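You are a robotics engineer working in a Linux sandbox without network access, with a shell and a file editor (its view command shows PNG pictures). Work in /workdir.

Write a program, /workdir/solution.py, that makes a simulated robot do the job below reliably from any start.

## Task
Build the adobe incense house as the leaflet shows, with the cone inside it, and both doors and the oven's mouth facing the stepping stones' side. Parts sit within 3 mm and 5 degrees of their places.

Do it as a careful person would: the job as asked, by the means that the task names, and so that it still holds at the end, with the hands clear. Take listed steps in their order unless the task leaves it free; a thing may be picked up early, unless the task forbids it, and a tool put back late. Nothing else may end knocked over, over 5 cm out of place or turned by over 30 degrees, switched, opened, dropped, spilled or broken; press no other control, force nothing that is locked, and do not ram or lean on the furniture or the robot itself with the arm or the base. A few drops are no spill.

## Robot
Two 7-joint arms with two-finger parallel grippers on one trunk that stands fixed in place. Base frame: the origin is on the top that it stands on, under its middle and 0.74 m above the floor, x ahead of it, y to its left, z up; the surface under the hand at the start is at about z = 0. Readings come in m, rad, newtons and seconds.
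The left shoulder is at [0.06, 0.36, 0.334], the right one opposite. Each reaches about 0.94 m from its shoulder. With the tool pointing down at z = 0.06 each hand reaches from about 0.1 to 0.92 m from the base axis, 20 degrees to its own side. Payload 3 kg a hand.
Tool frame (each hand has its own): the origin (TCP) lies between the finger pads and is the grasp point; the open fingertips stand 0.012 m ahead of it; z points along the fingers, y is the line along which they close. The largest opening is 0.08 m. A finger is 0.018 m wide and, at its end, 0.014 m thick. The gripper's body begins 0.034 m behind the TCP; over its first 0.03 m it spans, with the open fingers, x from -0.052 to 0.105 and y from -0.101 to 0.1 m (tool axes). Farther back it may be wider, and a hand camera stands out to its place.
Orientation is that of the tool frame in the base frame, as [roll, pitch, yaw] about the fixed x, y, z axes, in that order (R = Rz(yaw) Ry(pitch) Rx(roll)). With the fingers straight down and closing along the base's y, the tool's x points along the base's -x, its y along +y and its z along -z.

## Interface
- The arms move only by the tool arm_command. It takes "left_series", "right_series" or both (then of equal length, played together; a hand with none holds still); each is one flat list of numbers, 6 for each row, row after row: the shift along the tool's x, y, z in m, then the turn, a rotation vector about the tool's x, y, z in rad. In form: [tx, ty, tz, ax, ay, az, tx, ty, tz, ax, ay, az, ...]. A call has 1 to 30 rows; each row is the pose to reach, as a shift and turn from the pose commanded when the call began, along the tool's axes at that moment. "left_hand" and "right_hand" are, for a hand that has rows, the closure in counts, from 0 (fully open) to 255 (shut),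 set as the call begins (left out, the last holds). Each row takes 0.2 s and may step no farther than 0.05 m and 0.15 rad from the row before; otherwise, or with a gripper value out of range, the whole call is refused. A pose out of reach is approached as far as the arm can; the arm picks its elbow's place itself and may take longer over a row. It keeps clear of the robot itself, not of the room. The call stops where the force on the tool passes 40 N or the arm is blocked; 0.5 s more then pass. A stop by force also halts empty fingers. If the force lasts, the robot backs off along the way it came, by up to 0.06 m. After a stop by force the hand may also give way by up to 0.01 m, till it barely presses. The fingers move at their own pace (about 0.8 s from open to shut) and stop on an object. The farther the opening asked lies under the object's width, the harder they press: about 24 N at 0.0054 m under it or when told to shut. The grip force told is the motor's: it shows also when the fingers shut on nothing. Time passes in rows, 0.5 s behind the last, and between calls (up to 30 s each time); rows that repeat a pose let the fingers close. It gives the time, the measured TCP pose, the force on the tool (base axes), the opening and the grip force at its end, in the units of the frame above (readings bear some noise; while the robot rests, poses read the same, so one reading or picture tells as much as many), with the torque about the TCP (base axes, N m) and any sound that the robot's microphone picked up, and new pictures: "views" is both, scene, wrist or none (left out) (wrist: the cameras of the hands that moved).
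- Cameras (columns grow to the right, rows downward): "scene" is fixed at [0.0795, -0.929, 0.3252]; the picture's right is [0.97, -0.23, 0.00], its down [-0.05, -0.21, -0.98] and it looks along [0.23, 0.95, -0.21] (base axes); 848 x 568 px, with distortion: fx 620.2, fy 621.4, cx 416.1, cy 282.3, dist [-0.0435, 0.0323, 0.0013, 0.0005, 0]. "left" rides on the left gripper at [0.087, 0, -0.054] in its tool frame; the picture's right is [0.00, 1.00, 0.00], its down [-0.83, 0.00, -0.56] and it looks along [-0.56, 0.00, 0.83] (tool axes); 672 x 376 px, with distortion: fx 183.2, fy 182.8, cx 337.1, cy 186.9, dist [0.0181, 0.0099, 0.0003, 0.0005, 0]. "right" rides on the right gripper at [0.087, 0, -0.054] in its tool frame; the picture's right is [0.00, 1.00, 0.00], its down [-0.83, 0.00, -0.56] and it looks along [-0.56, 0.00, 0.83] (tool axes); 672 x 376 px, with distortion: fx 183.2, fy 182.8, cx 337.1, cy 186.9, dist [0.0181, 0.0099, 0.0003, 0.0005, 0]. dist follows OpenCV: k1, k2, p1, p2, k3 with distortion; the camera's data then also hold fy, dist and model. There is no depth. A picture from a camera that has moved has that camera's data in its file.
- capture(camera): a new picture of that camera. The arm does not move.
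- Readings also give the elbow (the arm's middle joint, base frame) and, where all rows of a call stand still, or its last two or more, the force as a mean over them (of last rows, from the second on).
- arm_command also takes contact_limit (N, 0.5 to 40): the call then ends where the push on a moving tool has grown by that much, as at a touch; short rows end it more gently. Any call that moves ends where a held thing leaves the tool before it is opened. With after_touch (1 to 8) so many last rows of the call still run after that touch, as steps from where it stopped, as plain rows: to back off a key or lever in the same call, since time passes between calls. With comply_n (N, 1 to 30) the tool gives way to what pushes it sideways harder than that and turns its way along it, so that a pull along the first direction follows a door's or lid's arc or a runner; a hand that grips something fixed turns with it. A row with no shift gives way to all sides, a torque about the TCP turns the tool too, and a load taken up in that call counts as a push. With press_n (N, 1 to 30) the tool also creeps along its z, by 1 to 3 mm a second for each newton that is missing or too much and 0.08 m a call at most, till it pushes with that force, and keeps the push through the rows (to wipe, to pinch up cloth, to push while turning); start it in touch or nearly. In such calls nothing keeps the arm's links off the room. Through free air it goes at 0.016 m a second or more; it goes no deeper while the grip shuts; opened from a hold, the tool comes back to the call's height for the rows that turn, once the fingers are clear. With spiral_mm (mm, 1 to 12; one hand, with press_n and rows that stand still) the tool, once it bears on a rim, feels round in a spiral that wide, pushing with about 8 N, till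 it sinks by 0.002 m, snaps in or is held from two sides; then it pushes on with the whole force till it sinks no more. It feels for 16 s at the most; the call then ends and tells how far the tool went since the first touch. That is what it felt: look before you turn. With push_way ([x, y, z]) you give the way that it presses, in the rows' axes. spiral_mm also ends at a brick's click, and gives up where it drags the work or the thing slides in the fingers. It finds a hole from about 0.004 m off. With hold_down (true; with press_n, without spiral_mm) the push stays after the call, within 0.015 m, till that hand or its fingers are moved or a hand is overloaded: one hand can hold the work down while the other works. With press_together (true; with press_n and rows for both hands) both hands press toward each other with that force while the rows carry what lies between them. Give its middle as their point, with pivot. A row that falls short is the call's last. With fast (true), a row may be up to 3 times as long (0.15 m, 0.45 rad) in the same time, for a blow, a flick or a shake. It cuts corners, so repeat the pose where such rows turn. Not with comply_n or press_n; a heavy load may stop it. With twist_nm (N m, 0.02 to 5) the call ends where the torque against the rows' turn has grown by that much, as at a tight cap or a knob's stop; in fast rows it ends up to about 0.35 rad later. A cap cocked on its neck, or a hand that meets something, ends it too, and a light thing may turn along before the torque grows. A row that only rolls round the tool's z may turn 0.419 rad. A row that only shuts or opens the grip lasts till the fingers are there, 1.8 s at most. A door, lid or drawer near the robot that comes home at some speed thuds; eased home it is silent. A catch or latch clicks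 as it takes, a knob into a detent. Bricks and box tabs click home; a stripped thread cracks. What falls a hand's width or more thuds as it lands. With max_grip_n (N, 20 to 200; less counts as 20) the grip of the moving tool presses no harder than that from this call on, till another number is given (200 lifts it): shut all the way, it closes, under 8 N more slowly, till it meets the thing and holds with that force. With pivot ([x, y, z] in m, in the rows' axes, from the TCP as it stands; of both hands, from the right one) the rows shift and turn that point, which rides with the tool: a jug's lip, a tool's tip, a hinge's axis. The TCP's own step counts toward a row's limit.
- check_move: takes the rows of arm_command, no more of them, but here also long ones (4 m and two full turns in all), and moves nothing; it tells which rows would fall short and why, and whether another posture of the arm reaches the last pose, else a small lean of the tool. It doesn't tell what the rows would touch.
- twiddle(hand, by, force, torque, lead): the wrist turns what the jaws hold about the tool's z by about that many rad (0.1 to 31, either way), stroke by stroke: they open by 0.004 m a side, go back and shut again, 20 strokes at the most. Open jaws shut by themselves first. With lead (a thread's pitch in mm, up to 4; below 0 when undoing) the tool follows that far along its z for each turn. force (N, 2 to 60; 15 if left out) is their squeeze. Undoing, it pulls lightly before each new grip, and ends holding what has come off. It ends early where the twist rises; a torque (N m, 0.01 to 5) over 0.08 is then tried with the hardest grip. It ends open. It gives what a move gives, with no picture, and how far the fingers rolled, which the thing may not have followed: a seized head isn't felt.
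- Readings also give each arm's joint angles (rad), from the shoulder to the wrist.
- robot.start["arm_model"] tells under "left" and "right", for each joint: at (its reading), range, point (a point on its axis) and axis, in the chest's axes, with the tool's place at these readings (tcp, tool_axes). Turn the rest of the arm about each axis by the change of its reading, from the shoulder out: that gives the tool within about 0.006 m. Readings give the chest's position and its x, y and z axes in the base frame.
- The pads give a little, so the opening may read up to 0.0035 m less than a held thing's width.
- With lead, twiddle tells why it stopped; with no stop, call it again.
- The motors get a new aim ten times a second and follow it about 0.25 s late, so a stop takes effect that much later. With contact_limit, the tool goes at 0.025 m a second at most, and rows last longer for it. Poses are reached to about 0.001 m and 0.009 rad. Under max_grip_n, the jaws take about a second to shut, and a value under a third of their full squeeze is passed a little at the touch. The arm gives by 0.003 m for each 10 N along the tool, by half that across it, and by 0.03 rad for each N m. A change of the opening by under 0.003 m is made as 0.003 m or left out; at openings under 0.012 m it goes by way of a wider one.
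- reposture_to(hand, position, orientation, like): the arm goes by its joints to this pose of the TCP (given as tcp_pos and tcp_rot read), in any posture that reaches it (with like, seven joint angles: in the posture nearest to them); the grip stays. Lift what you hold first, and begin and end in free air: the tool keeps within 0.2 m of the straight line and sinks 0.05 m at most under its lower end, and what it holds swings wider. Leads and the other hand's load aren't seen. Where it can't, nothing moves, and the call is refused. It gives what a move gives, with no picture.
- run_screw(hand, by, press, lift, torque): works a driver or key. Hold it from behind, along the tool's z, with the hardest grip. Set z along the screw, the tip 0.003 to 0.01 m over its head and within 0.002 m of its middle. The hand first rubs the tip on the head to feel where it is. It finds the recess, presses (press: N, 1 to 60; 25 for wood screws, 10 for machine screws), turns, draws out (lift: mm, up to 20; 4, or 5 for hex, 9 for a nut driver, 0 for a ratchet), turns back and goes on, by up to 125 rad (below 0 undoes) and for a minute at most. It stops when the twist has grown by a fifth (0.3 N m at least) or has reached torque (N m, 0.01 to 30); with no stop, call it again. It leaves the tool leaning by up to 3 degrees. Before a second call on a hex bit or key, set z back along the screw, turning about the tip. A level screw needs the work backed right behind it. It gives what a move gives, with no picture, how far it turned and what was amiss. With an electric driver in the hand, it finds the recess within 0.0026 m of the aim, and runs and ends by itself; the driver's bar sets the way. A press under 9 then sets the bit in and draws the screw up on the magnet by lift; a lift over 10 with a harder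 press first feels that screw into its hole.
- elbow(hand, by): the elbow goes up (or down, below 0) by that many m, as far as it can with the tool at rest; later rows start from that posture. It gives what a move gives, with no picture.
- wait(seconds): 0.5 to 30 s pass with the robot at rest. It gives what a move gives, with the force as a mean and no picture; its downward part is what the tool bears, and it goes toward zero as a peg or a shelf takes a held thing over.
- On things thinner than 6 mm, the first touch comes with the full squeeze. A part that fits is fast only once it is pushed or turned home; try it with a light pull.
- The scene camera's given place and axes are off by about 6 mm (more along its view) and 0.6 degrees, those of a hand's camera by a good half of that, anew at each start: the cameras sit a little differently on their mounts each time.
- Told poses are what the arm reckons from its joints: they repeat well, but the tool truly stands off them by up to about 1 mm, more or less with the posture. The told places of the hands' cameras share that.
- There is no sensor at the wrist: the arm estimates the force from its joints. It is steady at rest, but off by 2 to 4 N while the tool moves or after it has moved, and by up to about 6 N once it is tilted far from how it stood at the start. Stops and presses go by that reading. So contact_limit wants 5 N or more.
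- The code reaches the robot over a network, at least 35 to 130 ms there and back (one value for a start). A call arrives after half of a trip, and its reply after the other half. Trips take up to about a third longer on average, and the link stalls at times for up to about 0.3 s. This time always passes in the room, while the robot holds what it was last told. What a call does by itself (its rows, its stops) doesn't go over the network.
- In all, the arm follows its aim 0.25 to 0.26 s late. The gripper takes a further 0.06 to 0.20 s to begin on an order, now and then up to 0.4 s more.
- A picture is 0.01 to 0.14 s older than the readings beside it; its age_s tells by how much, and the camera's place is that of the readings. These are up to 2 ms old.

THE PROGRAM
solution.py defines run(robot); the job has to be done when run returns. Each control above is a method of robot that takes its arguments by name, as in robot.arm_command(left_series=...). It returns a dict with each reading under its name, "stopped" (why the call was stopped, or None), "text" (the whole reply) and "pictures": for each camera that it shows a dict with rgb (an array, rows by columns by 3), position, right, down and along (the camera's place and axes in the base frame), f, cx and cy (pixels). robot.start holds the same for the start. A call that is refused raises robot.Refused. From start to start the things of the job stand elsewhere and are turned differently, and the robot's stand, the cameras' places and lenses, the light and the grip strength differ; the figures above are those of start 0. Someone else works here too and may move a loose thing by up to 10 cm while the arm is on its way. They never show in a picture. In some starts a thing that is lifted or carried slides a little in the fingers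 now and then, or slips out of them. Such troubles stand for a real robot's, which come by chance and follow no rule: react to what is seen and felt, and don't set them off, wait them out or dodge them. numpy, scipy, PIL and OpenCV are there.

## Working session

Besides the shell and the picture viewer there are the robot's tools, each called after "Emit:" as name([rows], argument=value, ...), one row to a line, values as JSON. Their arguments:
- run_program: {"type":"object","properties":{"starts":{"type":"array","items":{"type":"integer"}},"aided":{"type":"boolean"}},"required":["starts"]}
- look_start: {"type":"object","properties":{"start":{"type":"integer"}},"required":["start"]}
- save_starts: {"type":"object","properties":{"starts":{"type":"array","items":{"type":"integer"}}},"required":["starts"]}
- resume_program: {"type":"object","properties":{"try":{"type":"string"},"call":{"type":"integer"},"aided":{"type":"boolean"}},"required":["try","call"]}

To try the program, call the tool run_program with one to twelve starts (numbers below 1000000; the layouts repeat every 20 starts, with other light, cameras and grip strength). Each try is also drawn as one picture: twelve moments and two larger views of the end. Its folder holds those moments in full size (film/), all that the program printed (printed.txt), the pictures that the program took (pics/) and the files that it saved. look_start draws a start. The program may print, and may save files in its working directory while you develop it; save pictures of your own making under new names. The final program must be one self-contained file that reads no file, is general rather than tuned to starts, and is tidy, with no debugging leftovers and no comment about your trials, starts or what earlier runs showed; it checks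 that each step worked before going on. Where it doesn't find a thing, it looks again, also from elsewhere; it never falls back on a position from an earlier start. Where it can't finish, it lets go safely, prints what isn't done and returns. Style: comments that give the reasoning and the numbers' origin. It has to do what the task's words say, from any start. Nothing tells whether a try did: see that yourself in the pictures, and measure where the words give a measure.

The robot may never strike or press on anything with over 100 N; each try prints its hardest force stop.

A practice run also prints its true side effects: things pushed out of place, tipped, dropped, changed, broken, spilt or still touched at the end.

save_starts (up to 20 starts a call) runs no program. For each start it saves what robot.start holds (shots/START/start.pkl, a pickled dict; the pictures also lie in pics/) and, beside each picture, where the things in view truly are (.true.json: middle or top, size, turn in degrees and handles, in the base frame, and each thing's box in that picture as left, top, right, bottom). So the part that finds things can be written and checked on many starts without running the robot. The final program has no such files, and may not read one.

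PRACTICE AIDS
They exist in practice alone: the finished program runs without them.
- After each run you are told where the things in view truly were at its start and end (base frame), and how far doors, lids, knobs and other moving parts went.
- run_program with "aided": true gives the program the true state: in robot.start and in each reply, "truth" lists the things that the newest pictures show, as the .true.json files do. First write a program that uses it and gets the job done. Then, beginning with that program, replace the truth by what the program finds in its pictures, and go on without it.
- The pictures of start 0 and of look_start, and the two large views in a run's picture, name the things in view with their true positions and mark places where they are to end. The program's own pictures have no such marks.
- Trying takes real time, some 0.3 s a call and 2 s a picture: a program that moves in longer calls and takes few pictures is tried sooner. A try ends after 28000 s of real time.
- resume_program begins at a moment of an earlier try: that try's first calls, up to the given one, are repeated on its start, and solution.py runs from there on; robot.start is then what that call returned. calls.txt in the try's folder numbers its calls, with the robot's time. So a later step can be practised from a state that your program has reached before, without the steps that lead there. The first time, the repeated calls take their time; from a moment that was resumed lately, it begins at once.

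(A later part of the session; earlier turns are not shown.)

View /workdir/pics/a.png

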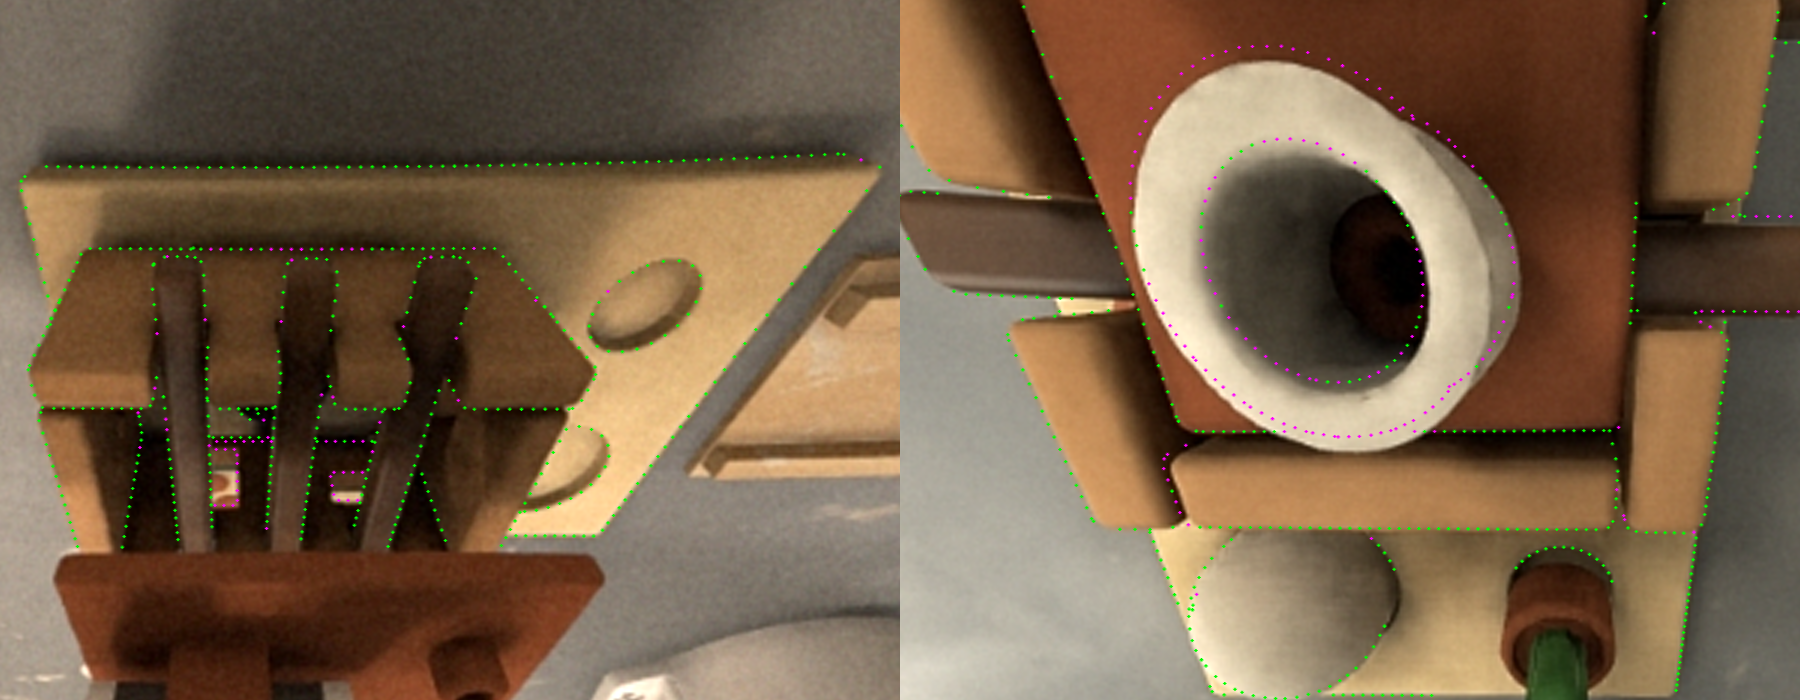

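```bash
cd /workdir && mkdir -p dev/src_v6 && cp src/* dev/src_v6/ && wc -l src/* && cat src/i_job.py
```

```text
    58 src/a_head.py
   157 src/b_solids.py
   136 src/c_shapes.py
   285 src/d_view.py
   342 src/e_find.py
   193 src/f_arm.py
   354 src/g_plan.py
   396 src/h_world.py
   576 src/i_job.py
  2497 total


# ----------------------------------------------------------------------------
# The job
# ----------------------------------------------------------------------------

# Stances (x, y, z, heading, pitch; m and degrees) from which the left hand's camera covers its half of
# the work area, mirrored for the right. The second round sees it from other sides.
SURVEYS = [[(0.42, 0.47, 0.27, 0, -15), (0.45, 0.28, 0.27, 0, -25), (0.45, 0.09, 0.27, 0, -25),
            (0.27, 0.06, 0.2, 0, -30), (0.29, 0.2, 0.2, -20, -30), (0.36, 0.33, 0.2, -80, -10)],
           [(0.38, 0.42, 0.22, 40, -15), (0.36, 0.22, 0.22, 60, -15), (0.36, 0.02, 0.2, -30, -25),
            (0.3, 0.0, 0.2, -160, -5), (0.34, 0.2, 0.2, -140, -5), (0.38, 0.4, 0.22, -120, -5)]]
# A hand camera's mount is off by some millimetres and about half a degree.
MOUNT_SPREAD = np.r_[[5 * MM] * 3, [0.5 * DEG] * 3]
# Tries at a seat: twice where it is seen, then a play's width aside (mm along and across the hand's heading).
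NUDGES = [(0, 0), (0, 0), (-0.8, 0), (0.8, 0), (0, 0.8), (0, -0.8), (-1.6, 0), (1.6, 0)]
# Places for a camera (degrees off the side wanted, distance, height): near and low for a part's front,
# higher where it is not known what lies about.
FRONT_EYES = [(off, *place) for off in (0, -20, 20, -40, 40, -60, 60)
              for place in ((0.09, 0.085), (0.1, 0.11), (0.12, 0.14), (0.13, 0.18))]
ROUND_EYES = [(off, *place) for off in (0, -20, 20) for place in ((0.11, 0.15), (0.07, 0.185), (0.11, 0.185), (0.16, 0.21))]


class Load:
    """A part in a hand.

    Its pose there is known best from where it stood. The hand's camera cannot tell distance
    to better than a millimetre, so its pictures serve only to follow a change."""

    def __init__(self, part, arm, grasp, at, view, others):
        self.part, self.arm, self.grasp = part, arm, grasp
        self.at = self.seen = at  # In the tool's frame: where it is, and where pictures make it seem to be.
        self.in_sight = True  # The latest picture did not refute that.
        # It swivels about the middle of what the pads cover.
        pad = np.mgrid[-9:10, :1, -6:11].reshape(3, -1).T * MM
        covered = part.shape.distance(apply(inverse(at), pad + (0, grasp.width / 2 - 1.5 * MM, 0))) < 0
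        self.pinch = pose(pad[covered].mean(0) if covered.any() else (0, 0, 0))
        self.seen, self.first_support = self.fitted(view, others, (1 * MM, 0.3 * MM, 1 * MM), 0.5 * DEG)
        print("     held", f"{self.first_support:.2f}", show(self.seen @ inverse(self.at)))  # DEV
        if self.first_support < 0.5:
            raise Trouble(f"the {part.name} does not lie in the hand as it should")

    def stance_for(self, goal):
        return stance_of(goal @ inverse(self.at), self.arm.stance[3])

    def fitted(self, view, others, shifts, spin, drop=0.0, swivel=0.0):
        """The pose in the tool's frame that fits the view, from a start that much lower and turned, and its support.

        It may shift ahead, between the pads and downward, and spin between them."""
        frame = view.tool @ self.pinch @ pose(turn=Y * stance_of(view.tool, 0)[4])
        trial = self.part.moved(frame @ pose(Z * drop, Y * swivel) @ inverse(frame) @ view.tool @ self.seen)
        fit([view], [freedom := Freedom([trial], frame @ pose(Z * drop), shifts, Y * spin)], others)
        # A scrap of outline fits anywhere.
        return inverse(view.tool) @ trial.at, freedom.support * min(freedom.seen / 25, 1)

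    def track(self, view, others):
        """Follow the part if it has swivelled or slid; gives the change, in the tool's frame.

        Against another background an outline seems to move by up to a pixel, and some of it fades. So a
        change has to be clearly better borne out, and a mixed one is tried only where no simple one will do."""
        seen, (points, support) = self.seen, borne_out([view], self.part.moved(view.tool @ self.seen), others)
        tried = [support]  # DEV
        drops, swivels = np.array([0, 5, 10, 16]) * MM, np.array([0, -15, 15]) * DEG
        simple = [(Z * 3 * MM, 0, drop, 0) for drop in drops] + [((0, 0, 0), 6 * DEG, 0, swivel) for swivel in swivels]
        mixed = [((2 * MM, 0.3 * MM, 3 * MM), 6 * DEG, *start) for start in itertools.product(drops, swivels)]
        for share, motions in ((0.85, simple), (0.7, mixed)):
            if support < share * self.first_support:
                trial, own = max((self.fitted(view, others, *motion) for motion in motions), key=lambda result: result[1])
                tried.append(own)  # DEV
                if own > support + 0.25:
                    seen, support = trial, own
        change = seen @ inverse(self.seen)
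        print(f"     track #{view.number} {support:.2f}", *[f"{x:.2f}" for x in tried[:5]], "" if seen is self.seen else "MOVED " + show(change))  # DEV
        self.in_sight = support > 0.5 or points < 20
        if self.in_sight:
            self.at, self.seen = change @ self.at, seen
        self.part.at = view.tool @ self.at
        return change


class Builder:
    def __init__(self, robot):
        self.arms = [Arm(robot, hand) for hand in SIDE]
        self.world = World()
        self.load = None
        self.along_fingers = False  # How the hand that is down has to come back up.
        self.refits = dict.fromkeys(SEATS, 0)  # How often a part was found to sit badly.

    # ---- Getting an overview

    def park_at_start(self):
        """Up and away from the leaflets, then aside; the arm that is already farther aside goes first."""
        for arm in sorted(self.arms, key=lambda arm: -arm.side * arm.stance[1]):
            up = raised(arm.stance, arm.home[2])
            arm.go(up, stance(0.45, *up[1:]), arm.home)
            arm.settle_home()

    def load_of(self, arm):
        return self.load if self.load and self.load.arm is arm else None

    def find_way(self, arm, end, onward=()):
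        """A route that is clear of all things and that the arm can follow, and go on from; or None."""
        load = self.load_of(arm)
        obstacles = Obstacles(self.world.apart_from([load.part] if load else []))
        routes = obstacles.routes(arm.stance, end, arm.opening, load and load.part.moved(load.at))
        return next((way for way in itertools.islice(routes, 4) if arm.can_follow(way + list(onward))), None)

    def go_home(self, arm):
        way = self.find_way(arm, arm.home)
        if not way:
            # From above the leaflets the joints can take their own way.
            way = [raised(arm.stance, 0.14), in_corridor(raised(arm.stance, 0.2), 0.36)]
            way.append(raised(way[-1], arm.home[2]))
        arm.go(*way)
        arm.settle_home()

    def sweep(self, arm, stops):
        views = []
        for x, y, z, heading, pitch in stops:
            arm.go(stance(x, y * arm.side, z, heading * arm.side * DEG, pitch * DEG))
            views.append(arm.look())
        return views

    def calibrate(self, arm, views):
        """Find the plinth, and by three close views of it the camera's true mount; gives those views."""
        _, rough = propose([Overview(view) for view in views], [make("plinth", np.eye(4))], [],
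                           WORK_AREA, np.arange(0, 360, 6) * DEG, 1)[0]

        def solve(some_views, at):
            freedom = Freedom([make("plinth", at)], at, (15 * MM, 15 * MM, 0.15 * MM), (0.15 * DEG, 0.15 * DEG, 6 * DEG))
            fit(some_views, [freedom], reaches=(12, 8, 6, 4, 3, 2, 2), mount_spread=MOUNT_SPREAD)
            return freedom.support, freedom.things[0].at, arm.mount.error

        guesses = []
        for at in (rough, rough @ flat_pose(0, 0, np.pi)):
            arm.mount.error = np.eye(4)
            guesses.append(solve(nearest_views(views, [make("plinth", at)], [], 4) or views, at))
        support, at, arm.mount.error = max(guesses, key=lambda guess: guess[0])
        if support < 0.75:
            return None
        # Over the plinth's middle the hand is clear of all else, if the plinth is well away from the leaflets.
        x, y = np.clip(at[0, 3], 0.19, 0.32), at[1, 3] * arm.side
        arm.go(stance(x, at[1, 3], 0.18, 40 * DEG * arm.side))
        close = self.sweep(arm, [(x, y, 0.1, heading, 0) for heading in (40, -50, -140)])
        arm.go(raised(arm.stance, 0.2))
        support = solve(close, at)[0]
        print("  calibrated", arm.hand, f"{support:.2f}", show(arm.mount.error))  # DEV
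        return close if support > 0.85 else None

    def first_survey(self):
        views = []
        for arm in self.arms:
            for attempt in range(4):
                own = self.sweep(arm, SURVEYS[attempt // 2])
                close = self.calibrate(arm, own)
                arm.go(stance(0.42, 0.3 * arm.side, 0.3), arm.home)
                arm.settle_home()
                if close:
                    views += own + close
                    break
            else:
                raise Trouble("the plinth was not found")
        self.world.update(views)

    def survey(self):
        """Look over the whole table again, from a second side too if something is missing; tells whether all is found."""
        for stops in SURVEYS:
            views = []
            for arm in self.arms:
                if not self.load_of(arm):
                    views += self.sweep(arm, stops)
                    self.go_home(arm)
            self.world.update(views, self.load and self.load.part)
            self.find_strays()
            if self.world.all_found():
                return True
        return False

    def look_round(self, point, eyes=ROUND_EYES, floor=0.127):
        """Views of a place from up to six sides. The floor keeps the fingertips above a long wall that stands on end."""
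        views, sides = [], list(np.arange(6) * 60 * DEG)
        for arm in sorted(self.arms, key=lambda arm: -arm.side * point[1]):
            if len(views) < 4 and not self.load_of(arm):
                arm.grip(FULL_OPENING)
                facing = arm.easiest_heading(point) + np.pi
                for side in sorted(sides, key=lambda side: arm.side * wrap(side - facing)):
                    plan = plan_look([arm], point, side, eyes, floor, self.world)
                    if plan:
                        arm.go(*plan[1])
                        views.append(arm.look())
                        sides.remove(side)
                self.go_home(arm)
        return views

    def find_strays(self):
        """Look closely wherever a part is in doubt, or a missing one may lie."""
        visited = []
        for _ in range(6):
            place = next((place for place in self.world.likely_places()
                          if all(np.linalg.norm((place - other)[:2]) > 0.05 for other in visited)), None)
            if place is None:
                return
            visited.append(place)
            self.world.identify(self.look_round(place), place, self.load and self.load.part)

    def learn_heading(self, part):
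        """Look at the part from the side where its front should be, till that is certain; tells whether it is."""
        # The oven's mouth is its only mark, and has to be seen from close by to be measured.
        sure = part.heading_known or (self.world.judge_heading(part) and part.name != "oven")
        sides = []
        while not sure:
            front = yaw_of(part.at) - np.pi / 2
            untried = [side for side in front + np.array([0, 120, -120, 60, -60, 180]) * DEG
                       if all(abs(wrap(side - other)) > 35 * DEG for other in sides)]
            if not untried:
                return False
            sides.append(untried[0])
            plan = plan_look(self.arms, part.centre, untried[0], FRONT_EYES, 0, self.world, self.world.apart_from([part]))
            if plan:
                arm, way = plan
                arm.grip(FULL_OPENING)
                arm.go(*way[:-1])
                view = arm.look()
                self.world.measure([view], part, False)
                self.world.check_surroundings(view, part)
                if arm.feel(way[-1], 5 * MM):
                    raise Trouble(f"the hand met something beside the {part.name}")
                part.views.append(arm.look())
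                self.world.measure(part.views[-1:], part, False)
                sure = self.world.judge_heading(part)
                if sure and part.name == "oven":
                    toward_eye = apply(inverse(part.at), part.views[-1].eye)
                    sure = abs(np.arctan2(toward_eye[0], -toward_eye[1])) < 65 * DEG
                    self.world.measure(part.views[-1:], part)
                arm.go(way[-2])
                self.go_home(arm)
        part.heading_known = True
        return True

    # ---- Taking a part

    def blockers(self, part):
        """What to take away so that a hand can get at a part: loose things, nearest first, then the house from its top."""
        def holds_without(gone):
            return len(pick_options(self.arms, part, Obstacles(world.apart_from([part] + gone))))

        def away(other):
            return np.linalg.norm(other.centre - part.centre)

        world, built = self.world, self.world.built_from(SEATS[0])
        near = [other for other in world.parts if other.found and other not in built and 0 < away(other) < 0.2]
        holds = holds_without([])
        yield from (other for other in sorted(near, key=away) if holds_without([other]) > holds)
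        if built and holds_without(built) > 3 * holds:
            yield built[-1]

    def take_to_set_aside(self, parts):
        """Take one of these parts, or else what hems one in; tells whether it could."""
        for part in itertools.chain(parts, *map(self.blockers, parts)):
            plan = plan_transfer(self.arms, [part], spots_aside(self.arms, part, self.world), self.world)
            if plan:
                self.take(*plan)
                return True
        return False

    def fetch(self, seat):
        """Take a part; tells whether it is the seat's, in a hold that serves there. Any other has to be set aside.

        Parts that have fallen are stood up before all else. Where a part has left its seat, those of later steps come off."""
        world = self.world
        if not world.plinth.found:
            raise Trouble("the plinth was not found")
        if self.take_to_set_aside(world.strays(seat.kind)):
            return False
        if not world.loose(seat.kind):
            raise Trouble(f"the {seat.kind} was not found")
        if self.take_to_set_aside(world.built_from(seat)[-1:]):
            return False
        parts = [part for part in world.loose(seat.kind) if part.upright]
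        plan = parts and all(map(self.learn_heading, parts)) and plan_transfer(self.arms, parts, world.goals(seat), world, True)
< truncated lines 292-293 >
...e(*plan)
        elif not self.take_to_set_aside(parts):
            raise Trouble(f"no arm can take the {seat.kind} where it is")
        return bool(plan)

    def side_views(self, arm, part):
        """A view from about a quarter turn aside, where there is room: it tells the distance that a first view cannot."""
        here, obstacles = arm.stance, Obstacles(self.world.apart_from([]))
        options = [stance(*part.centre[:2], here[2], here[3] + turn * DEG, pitch * DEG)
                   for turn in (80, -80, 55, -55) for pitch in (0, -15)]
        for at in sorted(options, key=lambda at: arm.strain(at) - abs(at[3] - here[3]) / (10 * DEG)):
            if (arm.strain(at) < np.inf and arm.can_follow([at, here])
                    and all(obstacles.hand_gap(step, arm.opening) > 12 * MM for step in steps_along(here, [at], 0.02, 0.15))):
                arm.go(at)
                view = arm.look()
                arm.go(here)
                return [view]
        return []

    def take(self, part, arm, grasp, way):
        def target():
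            return stance_of(part.at @ grasp.tool, arm.stance[3])

        world, with_heading = self.world, grasp.turning or part.name not in SEEM_ROUND
        arm.grip(grasp.wide)
        arm.go(*way)
        views = [arm.look()]
        world.measure(views, part, with_heading)
        world.check_surroundings(views[0], part)
        views += self.side_views(arm, part)
        world.measure(views, part, with_heading)
        hover, lift = grasp.hover(target()), target() + part.lift * RISE
        if not arm.can_follow([hover, target(), lift, grasp.lifted_clear(lift, part.moved(inverse(grasp.tool)))]):
            raise Trouble(f"the {part.name} is out of the {arm.hand} arm's reach")
        self.along_fingers = grasp.along_fingers
        arm.go(hover)
        if arm.feel(target(), 5 * MM):
            raise Trouble(f"the hand met something on its way down to the {part.name}")
        world.measure(views + [arm.look()], part, with_heading)
        arm.trim(target())
        # Closing centres the part between the pads; the rest of the offset stays.
        off = (inverse(arm.tool) @ part.at @ grasp.tool)[:3, 3] * (1, 0, 1)
        arm.grip(0)
        print("   grip", part.name, arm.opening, arm.reply[arm.hand + "_grip_force"], arm.reply[arm.hand + "_wrist_force"])  # DEV
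        part.in_doubt = True
        # The pads give by up to 3.5 mm.
        if not -4.5 * MM < arm.opening - grasp.width < 2 * MM:
            raise Trouble(f"the fingers closed to {arm.opening / MM:.1f} mm on the {part.name}")
        self.load = load = Load(part, arm, grasp, pose(off) @ inverse(grasp.tool), arm.look(), world.apart_from([part]))
        world.release(part)
        part.views, part.in_doubt = [], False
        self.along_fingers &= not grasp.turning
        arm.go(arm.stance + part.lift * RISE, step=4 * MM)
        arm.go(grasp.lifted_clear(arm.stance, part.moved(load.at)), step=20 * MM)
        self.along_fingers = False

    # ---- Setting a part down

    def carry(self, goals):
        """Bring the load over the easiest of some goals; gives its pose there, or None if none is in reach."""
        load, arm = self.load, self.load.arm
        placing = Placing(goals, Obstacles(self.world.apart_from([load.part])))
        options = list(placing.options(arm, load.part, load.grasp, inverse(load.at)))
        attempts = Attempts([cost + abs(place[3] - arm.stance[3]) / np.pi for cost, _, place in options], 12)
        for attempt in attempts:
            _, goal, place = options[attempt]
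            way = self.find_way(arm, over_place(load.part.moved(load.at), place, self.world), [place])
            if way:
                arm.go(*way)
                return goal
            attempts.shun([arm] * len(options), [option[2] for option in options])
        return None

    def line_up(self, seat=None):
        """Measure how the load lies in the hand, and where its seat is; gives the view and the load's change."""
        load, world = self.load, self.world
        view = load.arm.look()
        change = load.track(view, world.apart_from([load.part]))
        if seat and not load.in_sight:
            raise Trouble(f"the {load.part.name} does not lie in the hand as it should")
        if seat and load.part.at[2, 3] > world.goal(seat)[2, 3] + seat.depth:
            world.measure_house(view)
            world.measure_guides(view, seat)
        elif seat:
            # Lower down, little of the plinth is in view, and the load may be pushing the guides aside.
            record("low", view, world, [])  # DEV
            world.check_house(view, world.guides(seat))
        return view, change

    def bring_over(self, seat):
        """Carry the load over its seat; gives the turn with which it goes in, or None if it cannot be set in from this hold."""
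        for _ in range(3):
            goal = self.carry(self.world.goals(seat))
            if goal is None:
                break
            turn = inverse(self.world.goal(seat)) @ goal
            if np.allclose(self.line_up(seat)[1], np.eye(4)):
                return turn
        return None

    def seat_load(self, seat, turn):
        """Lower the load into its seat, and where it catches on the rim, raise it and try a little aside."""
        load, arm, world = self.load, self.load.arm, self.world

        def over_seat(height):
            aside = apply(flat_pose(0, 0, arm.stance[3]), (*nudge, 0)) * MM + world.plinth.at[:3, 1] * give_way
            return load.stance_for(pose(aside + (0, 0, height)) @ world.goal(seat) @ turn)

        # A short wall goes down between the long ones, which topple if they are pushed 2 mm at the foot.
        # Higher up they only lean, so it stops twice to see that, and gives way.
        between_walls = seat.kind == "short wall"
        stops, nudges = ([30 * MM, 10 * MM], NUDGES[1:6]) if between_walls else ([], NUDGES[1:])
        nudge, give_way, upright, caught = NUDGES[0], 0.0, None, False
        height = seat.depth + 4 * MM
        arm.go(raised(over_seat(height), arm.stance[2]))
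        if arm.feel(over_seat(height), 5 * MM):
            raise Trouble(f"the {seat.name} met something above its place")
        while nudges or not caught:
            view, change = self.line_up(seat)
            if caught:
                # The rim has tipped up the side that caught on it, if the part has swivelled at all.
                side = np.sign(change[0, 2]) * (abs(change[0, 2]) > 1.5 * DEG)
                nudge = nudges.pop(np.argmin([rank - 4 * side * along for rank, (along, _) in enumerate(nudges)]))
            if between_walls:
                spread = world.wall_spread(view)
                upright = spread if upright is None else upright
                lean = spread - upright
                print("     lean", lean * 1000)  # DEV
                # Two walls that seem to lean the same way show only the camera's error.
                pushed = min(lean.max(), lean.sum())
                if pushed > 1 * MM:
                    give_way += (1, -1)[lean.argmax()] * (pushed * (height + 2 * MM) / (60 * MM) + 0.4 * MM)
                    give_way = np.clip(give_way, -1.5 * MM, 1.5 * MM)
            arm.trim(over_seat(height))
            aim = next((stop for stop in stops if stop < height - 5 * MM), -1.5 * MM)
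            arm.feel(over_seat(aim), 2.5 * MM if aim > 0 else 1 * MM)
            left = arm.stance[2] - over_seat(0)[2]
            print(f"   lowered {seat.name}: {left / MM:.1f} mm left", nudge, f"{give_way / MM:.1f}")  # DEV
            # On its seat's rim a part stands 6 mm high at least; after a slide in the fingers its height may be 3 mm off.
            if left < (3.8 * MM if between_walls else min(0.63 * seat.depth, 6 * MM)):
                return
            caught = left > aim + 3 * MM
            height = left + 3 * MM if caught else aim
            if caught:
                arm.go(over_seat(height), step=2 * MM)
        raise Trouble(f"the {seat.name} does not go in")

    def let_go(self, at, base, lift):
        """Open the fingers, which lets the part settle to the pose `at`, and rise."""
        load, arm, part = self.load, self.load.arm, self.load.part
        part.at, part.level, part.base, part.lift = at, at[2, 3], base, lift
        arm.grip(load.grasp.loose)
        self.load = None
        arm.go(raised(arm.stance, arm.stance[2] + 40 * MM, load.grasp.turning), step=5 * MM)

    def set_aside(self):
        """Set the load on open table, to be taken anew."""
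        load, arm, part, world = self.load, self.load.arm, self.load.part, self.world
        goal = self.carry(spots_aside(self.arms, part, world))
        if goal is None:
            raise Trouble(f"there is no free spot for the {part.name}")
        view = self.line_up()[0]
        world.check_surroundings(view, part)
        if not world.is_bare([view], part, apply(goal, part.shape.centre)):
            raise Trouble(f"something is on the spot meant for the {part.name}")
        arm.feel(load.stance_for(lifted(goal, 12 * MM)), 5 * MM)
        self.line_up()
        # A part that has slid in the fingers unseen touches down early.
        arm.feel(load.stance_for(lifted(goal, -3 * MM)), 1 * MM)
        if arm.stance[2] - load.stance_for(goal)[2] > (12 * MM if load.in_sight else part.shape.radius):
            raise Trouble(f"the {part.name} met something above the table")
        held = arm.tool @ load.at
        if load.grasp.turning or not load.in_sight or tilt_of(held) > 5 * DEG:
            self.let_go(held, None, FREE_LIFT)
            part.in_doubt = True
        else:
            self.let_go(flat_pose(*held[:2, 3], yaw_of(held)), None, FREE_LIFT)
            part.heading_known &= part.name != "oven"
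            part.views = [arm.look()]
            world.measure(part.views, part, part.name not in SEEM_ROUND)
        self.go_home(arm)
        if part.in_doubt:
            self.find_strays()

    def check_seat(self, view, seat, part):
        """Take the part as seated if the view shows it so; otherwise it stays loose, to be set in anew."""
        world = self.world
        world.measure_house(view, [part])
        # A part that went all the way down lies within its seat's play, which is large only along a beam.
        shifts = np.array([2 if part.name == "beam" else 0.7, 0.7, 0.3]) * MM
        turns = np.array([1, 1, 0 if part.name in SEEM_ROUND else 2]) * DEG
        freedom = refit([view], [part], world.apart_from([part]), part.at @ pose(part.shape.centre), shifts, turns)
        record("seated", view, world, [freedom])  # DEV
        print(f"   seated {seat.name}: {world.misfit(seat, part):.2f}", show(inverse(world.plinth.at @ seat.at) @ part.at))  # DEV
        if freedom.support < 0.5:
            part.in_doubt = True
            raise Trouble(f"the {seat.name} is not seen in its place")
        # The first tries leave a margin for the measurement's error.
        if world.misfit(seat, part) < (0.75 if self.refits[seat] < 2 else 1):
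            world.seated[seat.name] = part
        else:
            self.refits[seat] += 1
            print(f"The {seat.name} sits too far off its place; setting it in anew.")

    # ---- The leaflet's steps

    def advance(self, seat):
        """Take a part and set it in the seat, or else aside."""
        turn = self.bring_over(seat) if not self.load and self.fetch(seat) else None
        if turn is None:
            return self.set_aside()
        load, arm, part = self.load, self.load.arm, self.load.part
        self.seat_load(seat, turn)
        held = arm.tool @ load.at
        self.let_go(flat_pose(*held[:2, 3], yaw_of(held), self.world.goal(seat)[2, 3]), self.world.plinth, seat.depth + 5 * MM)
        self.check_seat(arm.look(), seat, part)
        self.go_home(arm)
        if not self.world.open_seats():
            # A last look over the whole; whatever has left its seat is set in again.
            self.survey()

    def withdraw(self, arm):
        """Back out of wherever the hand is. An empty one goes on home."""
        load = self.load_of(arm)
        if load and arm.opening < load.grasp.width - 4.5 * MM:
            print(f"The {load.part.name} has slipped out of the fingers.")
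            load.part.at = arm.tool @ load.at
            self.world.lose(load.part)
            self.load = load = None
        if not arm.at_home:
            if not load and arm.reply[arm.hand + "_grip_force"] > 5:
                arm.grip(min(arm.opening + 8 * MM, FULL_OPENING))
            if arm.stance[2] < 0.17:
                low = arm.stance + FREE_LIFT * RISE
                arm.go(low, raised(low, max(0.11, low[2] + 0.02), self.along_fingers), step=8 * MM)
            self.along_fingers = False
            if not load:
                self.go_home(arm)

    def recover(self, first_try):
        """Back out, put the load down and look over everything anew; tells whether all is found.

        Where it is unsure what lies about, the load waits in the hand."""
        for arm in self.arms:
            self.withdraw(arm)
        if self.load and first_try and not self.world.plinth.in_doubt:
            self.set_aside()
        if self.load:
            self.go_home(self.load.arm)
            self.load.part.at = self.load.arm.tool @ self.load.at
        return self.survey()

    def build(self):
        self.park_at_start()
        self.first_survey()
        patience, troubles = dict.fromkeys(SEATS, 24), int(not self.world.all_found())
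        while self.world.open_seats() and patience[self.world.open_seats()[0]] > 0:
            seat = self.world.open_seats()[0]
            patience[seat] -= 1
            print("==", seat.name, max(arm.reply["time_s"] for arm in self.arms))  # DEV
            try:
                if not troubles:
                    self.advance(seat)
                elif not self.recover(troubles == 1):
                    patience[seat] -= 6
                troubles = 0
            except Trouble as trouble:
                print(f"Looking again: {trouble}.")
                patience[seat] -= 1
                troubles += 1
                for arm in self.arms:
                    arm.setbacks += [] if arm.at_home else [arm.stance]

    def leave(self):
        """Put down what is still held, and take the hands away."""
        for _ in range(4):
            try:
                for arm in self.arms:
                    self.withdraw(arm)
                if self.load:
                    self.set_aside()
                return
            except Trouble as trouble:
                print(f"While clearing away: {trouble}.")


def run(robot):
    builder = Builder(robot)
    try:
        builder.build()
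    except Trouble as trouble:
        print(f"Giving up: {trouble}.")
    builder.leave()
    missing = [seat.name for seat in builder.world.open_seats()]
    print("Not done: " + ", ".join(missing) + "." if missing else "The house is built.")
```

```bash
cd /workdir && cat src/h_world.py
```

```text
# ----------------------------------------------------------------------------
# What is on the table, and where each part belongs
# ----------------------------------------------------------------------------

WORK_AREA = (0.0, 0.62, -0.56, 0.55)
FREE_LIFT = 12 * MM
# Parts whose outline fits at several headings, though only one of them is right.
LOOK_ALIKE_WAYS = {"door wall": 2, "roof": 2, "room": 4, "oven": 24, "cactus": 2}
# The things to find, large ones first, and what lies in the slots of each (kind, x, y, z in mm).
INVENTORY = [("leaflet", []), ("leaflet", []), ("plinth", []),
             ("rack", [("door wall", 0, -44, 9), ("plain wall", 0, 0, 9), ("short wall", -36, 44, 9), ("short wall", 36, 44, 9)]),
             ("board", [("beam", 0, y, 14) for y in (-38, 0, 38)]),
             ("barrel", []), ("roof", []), ("room", []), ("cactus", []), ("oven", []), ("holder", []), ("chimney", []), ("cone", [])]
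# A leaflet is found by its lower edge: paper on one side, table on the other.
LEAFLET_FOOT = Shape([block((-24, 24), (-235, 235), (0, 4), "table"), block((0, 25), (-210, 210), (0, 4), "cream")])
# Beyond the work area stand other kits, which are not looked at, with their leaflets at the back.
UNSURVEYED = [Thing("unsurveyed", Shape([block((0, 900), ys, (0, 120), ""), block((450, 900), ys, (0, 265), "")]), np.eye(4))
              for ys in ((-900, -590), (590, 900))]


class Seat:
    """A place in the house: the pose in the plinth's frame, and how deep the part sinks in there.

    Guides are the parts that bound it along the plinth's x and y. They have play of their own,
    so the seat goes with them."""

    def __init__(self, name, kind, at, z, depth, turn=0, guides=((), ())):
        self.name, self.kind, self.depth, self.guides = name, kind, depth * MM, guides
        self.at = flat_pose(at[0] * MM, at[1] * MM, turn * DEG, z * MM)
        ways = 24 if kind in ROUND else 1 if kind in LOOK_ALIKE_WAYS else 2
        self.turns = [flat_pose(0, 0, 2 * np.pi * way / ways) for way in range(ways)]


def in_house(x, y):
    return HOUSE_AT[0] + x, HOUSE_AT[1] + y


LONG_WALLS, SHORT_WALLS = ("door wall", "plain wall"), ("left wall", "right wall")
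# The leaflet's steps, in its order. In the 14 mm plinth the slots are 6 mm deep, the round recesses 7 mm.
SEATS = [
    Seat("incense holder", "holder", HOUSE_AT, 7, 7),
    Seat("incense cone", "cone", HOUSE_AT, 15, 8, guides=(["incense holder"],) * 2),
    Seat("door wall", "door wall", in_house(0, -33), 8, 6),
    Seat("plain wall", "plain wall", in_house(0, 33), 8, 6),
    Seat("left wall", "short wall", in_house(-51, 0), 8, 66.7, 90, ((), LONG_WALLS)),
    Seat("right wall", "short wall", in_house(51, 0), 8, 66.7, 90, ((), LONG_WALLS)),
    Seat("left beam", "beam", in_house(-26, 0), 54, 20.7, 90, (LONG_WALLS, ())),
    Seat("right beam", "beam", in_house(26, 0), 54, 20.7, 90, (LONG_WALLS, ())),
    Seat("middle beam", "beam", in_house(0, 0), 54, 20.7, 90, (LONG_WALLS, ())),
    Seat("flat roof", "roof", HOUSE_AT, 64, 10.7, guides=(SHORT_WALLS, LONG_WALLS)),
    Seat("upper room", "room", in_house(*BLOCK_AT), 70.4, 14.2, guides=(["flat roof"],) * 2),
    Seat("chimney pot", "chimney", in_house(*SPIGOT_AT), 70.4, 9.3, guides=(["flat roof"],) * 2),
    # The oven before the cactus, which would be in the hand's way.
    Seat("dome oven", "oven", OVEN_AT, 7, 7),
    Seat("cactus", "cactus", CACTUS_AT, 7, 7),
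]


class Item(Thing):
    """A thing of the job, and what is known of it."""

    def __init__(self, kind, at, base=None):
        super().__init__(kind, SHAPES[kind], at)
        self.base = base  # The item that it stands on and moves with.
        self.level = at[2, 3]  # The height of what it stands on.
        self.found = False
        self.in_doubt = False  # It may have left its place or fallen over, and needs a close look.
        self.lift = FREE_LIFT  # How far it has to go straight up before it is free.
        self.views = []  # The views that show it where it is now.
        self.heading_known = kind not in LOOK_ALIKE_WAYS

    @property
    def upright(self):
        return tilt_of(self.at) < 6 * DEG


def at_rest(part, bases):
    """A fitted pose without its noise: square to the table if it nearly is, and on what it nearly touches.

    A beam's roll and a round part's spin cannot be seen, and are set level."""
    axes, middle = part.at[:3, :3], part.shape.centre
    if part.name == "beam":
        axes = axes @ pose(turn=X * np.arctan2(-axes[2, 1], axes[2, 2]))[:3, :3]
    elif part.name in ROUND + ("oven",) and abs(axes[2, 2]) < 0.99:
        axes = axes @ flat_pose(0, 0, np.arctan2(-axes[2, 0], axes[2, 1]))[:3, :3]
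    up = axes @ axes[2].round()
    if np.linalg.norm(up - Z) < 2.5 * DEG:
        axes = pose(turn=np.cross(up, Z))[:3, :3] @ axes
    at = pose(part.centre, Rotation.from_matrix(axes).as_rotvec()) @ pose(-middle)
    points = part.moved(at).points
    gap = np.min(points[:, 2] - top_heights(bases, points))
    return lifted(at, -gap) if abs(gap) < 2 * MM else at


def levelled(group):
    """Copies of a base and of what it carries, standing square on the table."""
    at = group[0].at
    change = flat_pose(*at[:2, 3], yaw_of(at)) @ inverse(at) if group[0].name not in HOLDS else np.eye(4)
    return [item.moved(change @ item.at) for item in group]


class World:
    def __init__(self):
        self.items, self.seated = [], {}
        self.views, self.overviews = [], []  # Of the latest survey.
        self.chance = np.random.default_rng(0)
        for kind, riders in INVENTORY:
            # Until it is found, a thing is as likely to be anywhere round the middle of the work area.
            base = Item(kind, flat_pose(np.mean(WORK_AREA[:2]), 0))
            self.items += [base] + [Item(name, base.at @ pose(np.array(at) * MM), base) for name, *at in riders]
        self.parts = [item for item in self.items if item.name in HOLDS]
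        self.plinth = next(item for item in self.items if item.name == "plinth")

    def apart_from(self, things):
        return [item for item in self.items if item.found and item not in things] + UNSURVEYED

    def occluders(self, things):
        return [thing for thing in self.apart_from(things) if thing not in UNSURVEYED]

    def group(self, base):
        return [base] + [item for item in self.items if item.base is base]

    def loose(self, kind):
        """The parts of a kind that are yet to be placed; one that sits badly in the house comes before all others."""
        parts = [item for item in self.items if item.name == kind and item.found and item not in self.seated.values()]
        return [part for part in parts if part.base is self.plinth] or parts

    def strays(self, kind):
        """Parts that have fallen over, or lie on the plinth out of their turn; the topmost first."""
        return sorted((part for part in self.parts if part.found and part not in self.seated.values()
                       and (not part.upright or part.base is self.plinth and part.name != kind)), key=lambda part: -part.centre[2])

    def all_found(self):
        return all(item.found for item in self.parts + [self.plinth])

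    def open_seats(self):
        return [seat for seat in SEATS if seat.name not in self.seated]

    def built_from(self, seat):
        """The parts that sit in this seat and in later ones, in the leaflet's order."""
        return [self.seated[other.name] for other in SEATS[SEATS.index(seat):] if other.name in self.seated]

    def goal(self, seat):
        """Where the seat is now, in the base frame."""
        at = seat.at.copy()
        for axis, guides in enumerate(seat.guides):
            shifts = [(inverse(self.plinth.at) @ self.seated[other.name].at - other.at)[axis, 3]
                      for other in SEATS if other.name in guides and other.name in self.seated]
            at[axis, 3] += np.mean(shifts) if shifts else 0
        return self.plinth.at @ at

    def guides(self, seat):
        return [part for name, part in self.seated.items() if any(name in names for names in seat.guides)]

    def goals(self, seat):
        return [(0, self.goal(seat) @ turn) for turn in seat.turns]

    def is_bare(self, views, part, point):
        """Whether the views show nothing but table where the part would stand, and round it."""
        radius = part.shape.radius / MM + 12
        patch = Thing("patch", Shape([turned([(radius, 0), (radius, 0.5)], "shaded table", sides=12)]), flat_pose(*point[:2]))
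        area, share = colour_match(views, [patch], self.apart_from([])).get("shaded table", (0, 0))
        return area > 100 and share > 0.8

    def free_spots(self, part):
        """Goals (cost, pose) on open table; turned as in the house, the part is easiest to take on from there."""
        obstacles = Obstacles(self.apart_from([]))
        radius = part.shape.radius / MM
        probe = Shape([turned([(radius, 0), (radius, 10)], "", sides=12)])
        ranked = []
        for x, y in itertools.product(np.arange(0.2, 0.45, 0.02), np.arange(-0.32, 0.46, 0.02)):
            room = obstacles.gap([Thing("probe", probe, flat_pose(x, y))], 70 * MM, table=False)
            if room > 25 * MM:
                ranked.append(((70 * MM - room) / (20 * MM) + np.hypot(x - 0.32, y / 2) / 0.08, x, y))
        spots = []
        for cost, x, y in sorted(ranked):
            if len(spots) < 9 and all(np.hypot(x - a, y - b) > 0.07 for _, a, b in spots):
                spots += [(cost, x, y)] * int(self.is_bare(self.views, part, (x, y)))
        yaw = yaw_of(self.plinth.at)
        # A little chance keeps a part from going to and fro between two spots, neither of which serves.
        return [(cost + abs(turn) / 45 * (part.upright and part.name in LOOK_ALIKE_WAYS) + self.chance.uniform(0, 2),
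                 flat_pose(x, y, yaw + turn * DEG)) for cost, x, y in spots for turn in range(-180, 180, 30)]

    def misfit(self, seat, part):
        """How far a part is off its seat, as a share of the 3 mm and 5 degrees that are allowed."""
        offs = [inverse(self.plinth.at @ seat.at @ turn) @ part.at for turn in seat.turns]
        centre = part.shape.centre
        off = min(offs, key=lambda matrix: abs(yaw_of(matrix)))
        angle = tilt_of(off) if part.name in ROUND else Rotation.from_matrix(off[:3, :3]).magnitude()
        return max(np.linalg.norm(apply(off, centre) - centre) / (3 * MM), angle / (5 * DEG))

    def update(self, views, held=None):
        """Check all that is known against a survey's views, and search them for the rest."""
        self.views, self.overviews = views, [Overview(view) for view in views]
        self.plinth.in_doubt = False
        groups = [self.group(item) for item in self.items if item.base is None and item is not held]
        moved = [group for group in groups if group[0].found and not self.still_there(views, group)]
        for group in moved:
            print("  not where it was:", group[0].name)  # DEV
            group[0].in_doubt = group[0].name in HOLDS
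            for item in group:
                item.found = False
        for group in groups:
            if not group[0].found:
                self.search(group)
        for group in moved:
            # A base that is found nowhere else has lost some of what it carried, or lies under it.
            for item in group:
                item.found |= group[0].name not in HOLDS
        for part in self.items:
            if part.found and part.base and not self.shown(views, part):
                print("  has left its base:", part.name)  # DEV
                part.in_doubt = True

    def still_there(self, views, group):
        trial, others = levelled(group), self.apart_from(group)
        showing = nearest_views(views, trial, others, 5)
        if not showing or group[0].name == "leaflet":
            return True
        if settle(showing, trial, others) < 0.62:
            return False
        for item, fitted in zip(group, trial):
            item.at = fitted.at
        return True

    def shown(self, views, part):
        """Whether the views leave the part's pose unrefuted. Chance edges bear out up to half of an outline."""
        others = self.apart_from([part])
        seen, support = borne_out(nearest_views(views, [part], others, 5), part, others)
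        print(f"     shown {part.name} {seen:.0f} {support:.2f}")  # DEV
        return seen < 50 or support > 0.6

    def search(self, group):
        base = group[0]
        level = flat_pose(*base.at[:2, 3], yaw_of(base.at)) if len(group) > 1 else base.at
        template = [item.moved(inverse(level) @ item.at) for item in group]
        others = self.occluders(group)
        if base.name == "leaflet":
            # A leaflet is only to be kept clear of, so a poorer fit will do.
            needed = 0.45
            trial, support = locate(self.overviews, template, others, (0.35, 0.62, -0.9, 0.4), np.arange(-15, 16, 3) * DEG,
                                    [Thing("leaflet", LEAFLET_FOOT, np.eye(4))])
        else:
            needed = 0.66
            turns = [0] if base.name in ROUND + ("oven",) else np.arange(0, 360, 10) * DEG
            trial, support = locate(self.overviews, template, others, WORK_AREA, turns)
        print("  search", base.name, f"{support:.2f}", show(trial[0].at) if trial else None)  # DEV
        if support < needed:
            return
        for item, fitted in zip(group, trial):
            item.at, item.found, item.views = fitted.at, True, list(self.views)
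            item.heading_known = item.name not in LOOK_ALIKE_WAYS or item in self.seated.values()
        base.level, base.lift = 0.0, FREE_LIFT

    def likely_places(self):
        """Where a close look is due: at each part in doubt, then wherever a lost one may lie."""
        yield from (part.centre * (1, 1, 0) for part in self.parts if part.found and part.in_doubt)
        for part in self.parts:
            if not part.found:
                yield from colour_spots(self.overviews, part, self.occluders([]))
                yield part.centre * (1, 1, 0)

    def release(self, part):
        """The part is no longer on its base, nor in a seat."""
        part.base = None
        self.seated = {name: other for name, other in self.seated.items() if other is not part}

    def lose(self, part):
        self.release(part)
        part.found, part.in_doubt = False, True

    def identify(self, views, point, held):
        """Sort out what lies round a point, from close views of it."""
        def away(thing):
            return np.linalg.norm((thing.centre - point)[:2])

        for base in self.items:
            if base.found and base.name not in HOLDS and away(base) < 0.2:
                self.still_there(views, self.group(base))
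        for part in self.parts:
            if part.found and part is not held and away(part) < 0.15:
                if (part.in_doubt and away(part) < 0.06) or not self.shown(views, part):
                    self.confirm(views, part)
        overviews = [Overview(view) for view in views]
        while lost := {part.name: part for part in sorted(self.parts, key=away, reverse=True) if not part.found}:
            # The clearest is taken first, and then counts as hiding part of the others.
            results = [(*recognise(overviews, part, self.occluders([]), point), part) for part in lost.values()]
            print("  identify", show(pose(point)), *[f"| {p.name} {e:.0f} {s:.2f} {show(t.at) if t else ''}" for e, s, t, p in results])  # DEV
            evidence, support, trial, part = max(results, key=lambda result: result[0] * (result[1] > 0.7))
            if support <= 0.7 or evidence < 25:
                break
            part.heading_known = part.name not in LOOK_ALIKE_WAYS
            self.register(views, part, trial)
            # Seen from one side only, a pose is not to be trusted yet.
            part.in_doubt = away(part) > 0.06

    def confirm(self, views, part):
        """Keep a part that is still on its base, if perhaps nudged; any other has to be recognised anew."""
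        trial, base = part.moved(part.at), part.base
        fit(views, [freedom := Freedom([trial], pose(part.centre), [2 * MM] * 3, [3 * DEG] * 3)], self.apart_from([part]))
        print(f"  confirm {part.name} {freedom.seen:.0f} {freedom.support:.2f}", show(trial.at @ inverse(part.at)))  # DEV
        self.lose(part)
        if base and freedom.support > 0.7:
            self.register(views, part, trial)

    def register(self, views, part, trial):
        """Take a part as lying like the trial, on the base that is under it, and in a seat if it sits there."""
        bases = [item for item in self.items if item.found and item.name in ("plinth", "rack", "board")]
        part.at = at = at_rest(trial, bases)
        part.level, part.lift, part.views = at[2, 3], FREE_LIFT, list(views)
        part.found, part.in_doubt = True, False
        part.base = next((base for base in bases if top_heights([base], part.centre[None])[0] > 0), None)
        if part.upright and not part.heading_known:
            part.heading_known = self.judge_heading(part) and part.name != "oven"
        for seat in self.open_seats():
            if seat.kind == part.name and np.linalg.norm((self.goal(seat) - at)[:3, 3]) < 15 * MM:
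                part.lift = seat.depth + 5 * MM
                if part.heading_known and self.misfit(seat, part) < 0.85:
                    self.seated[seat.name] = part
        print("  registered", part.name, show(part.at), part.base and part.base.name, part in self.seated.values())  # DEV

    def judge_heading(self, part):
        """Turn the part to the heading that its views bear out; tells whether they leave no doubt."""
        others = self.apart_from([part])
        views = nearest_views(part.views, [part], others, 6)
        margin = heading_margin(views, part, others, LOOK_ALIKE_WAYS[part.name])
        settle(views, [part], others)
        print("  heading", part.name, f"{margin:.0f}", show(part.at))  # DEV
        # Wrong headings lead by up to 5, from noise alone.
        return margin > 14

    def measure(self, views, part, with_heading=True):
        """Fit a resting part to close views."""
        before = part.at
        part.at = lifted(before, part.level - before[2, 3])
        freedom = refit(views, [part], self.apart_from([part]), pose(part.centre),
                        (5 * MM, 5 * MM, 0.7 * MM), (0, 0, 8 * DEG * with_heading))
        record("measure " + part.name, views[-1], self, [freedom])  # DEV
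        # The newest view counts by itself too: the part may have been moved since the others were taken.
        seen, support = borne_out(views[-1:], part, self.apart_from([part]))
        print(f"       newest {seen:.0f} {support:.2f}")  # DEV
        if freedom.support < 0.6 or (seen > 25 and support < 0.5):
            part.at, part.in_doubt = before, True
            raise Trouble(f"the {part.name} is not where it was seen")

    def measure_house(self, view, without=()):
        """Fit the plinth and all on it to a view. A slight tilt takes up what is left of the camera's error."""
        house = [item for item in self.group(self.plinth) if item not in without]
        trial = levelled(house)
        whole = refit([view], trial, self.apart_from(house), trial[0].at, (3 * MM, 3 * MM, 1 * MM), np.array([0.3, 0.3, 2]) * DEG)
        if whole.support < 0.6:
            record("house", view, self, [whole])  # DEV
            self.plinth.in_doubt = True
            raise Trouble("the plinth is not where it was seen")
        for item, fitted in zip(house, trial):
            item.at = fitted.at
        record("house", view, self, [whole])  # DEV
        self.check_house(view, without)

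    def check_house(self, view, without=()):
        """Make sure that the plinth and each part on it are where they are taken to be."""
        for item in self.group(self.plinth):
            outline = visible_outline(view, item, self.apart_from([item]))
            # Chance edges bear out up to half of an outline; a true one has over 80 %, unless little of it is in view.
            points = len(outline[0]) * (item not in without)
            if points > 30 and np.mean(measure_edges(view, item, outline, 2.5)[2] > 0) < (0.6 if points > 100 else 0.45):
                item.in_doubt = True
                raise Trouble(f"the {item.name} is no longer in its place")

    def measure_guides(self, view, seat):
        guides = self.guides(seat)
        if guides:
            freedoms = [Freedom([guide], guide.at, (0.4 * MM, 0.4 * MM, 0), (0, 0, 0.4 * DEG)) for guide in guides]
            fit([view], freedoms, self.apart_from(guides), (2.5, 2))
            record("guides", None, self, freedoms)  # DEV

    def wall_spread(self, view):
        """How far out the top of each long wall leans from the house's middle."""
        walls = [self.seated[name] for name in LONG_WALLS]
        trials = [wall.moved(wall.at) for wall in walls]
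        for wall, trial in zip(walls, trials):
            refit([view], [trial], self.apart_from([wall]), wall.at @ pose((0, 0, 6 * MM)), (0, 0, 0), (3 * DEG, 0, 0))
        tops = [apply(inverse(self.plinth.at) @ trial.at, (0, 0, 66 * MM)) for trial in trials]
        return np.abs(np.array(tops)[:, 1] - HOUSE_AT[1] * MM)

    def check_surroundings(self, view, part):
        """Someone may have moved a neighbour, perhaps into the hand's way."""
        for base in self.items:
            if base.found and base.base is None and base is not part and base.name not in ("leaflet", "barrel"):
                group = self.group(base)
                area, share = max(colour_match([view], group, self.apart_from(group)).values(), default=(0, 1))
                if area > 150 and share < 0.6: print(f"     neighbour {base.name} {area:.0f} {share:.2f}")  # DEV
                if area > 150 and share < 0.15 and np.linalg.norm(base.centre - view.eye) < 0.35:
                    raise Trouble(f"the {base.name} is not where it was seen")
```

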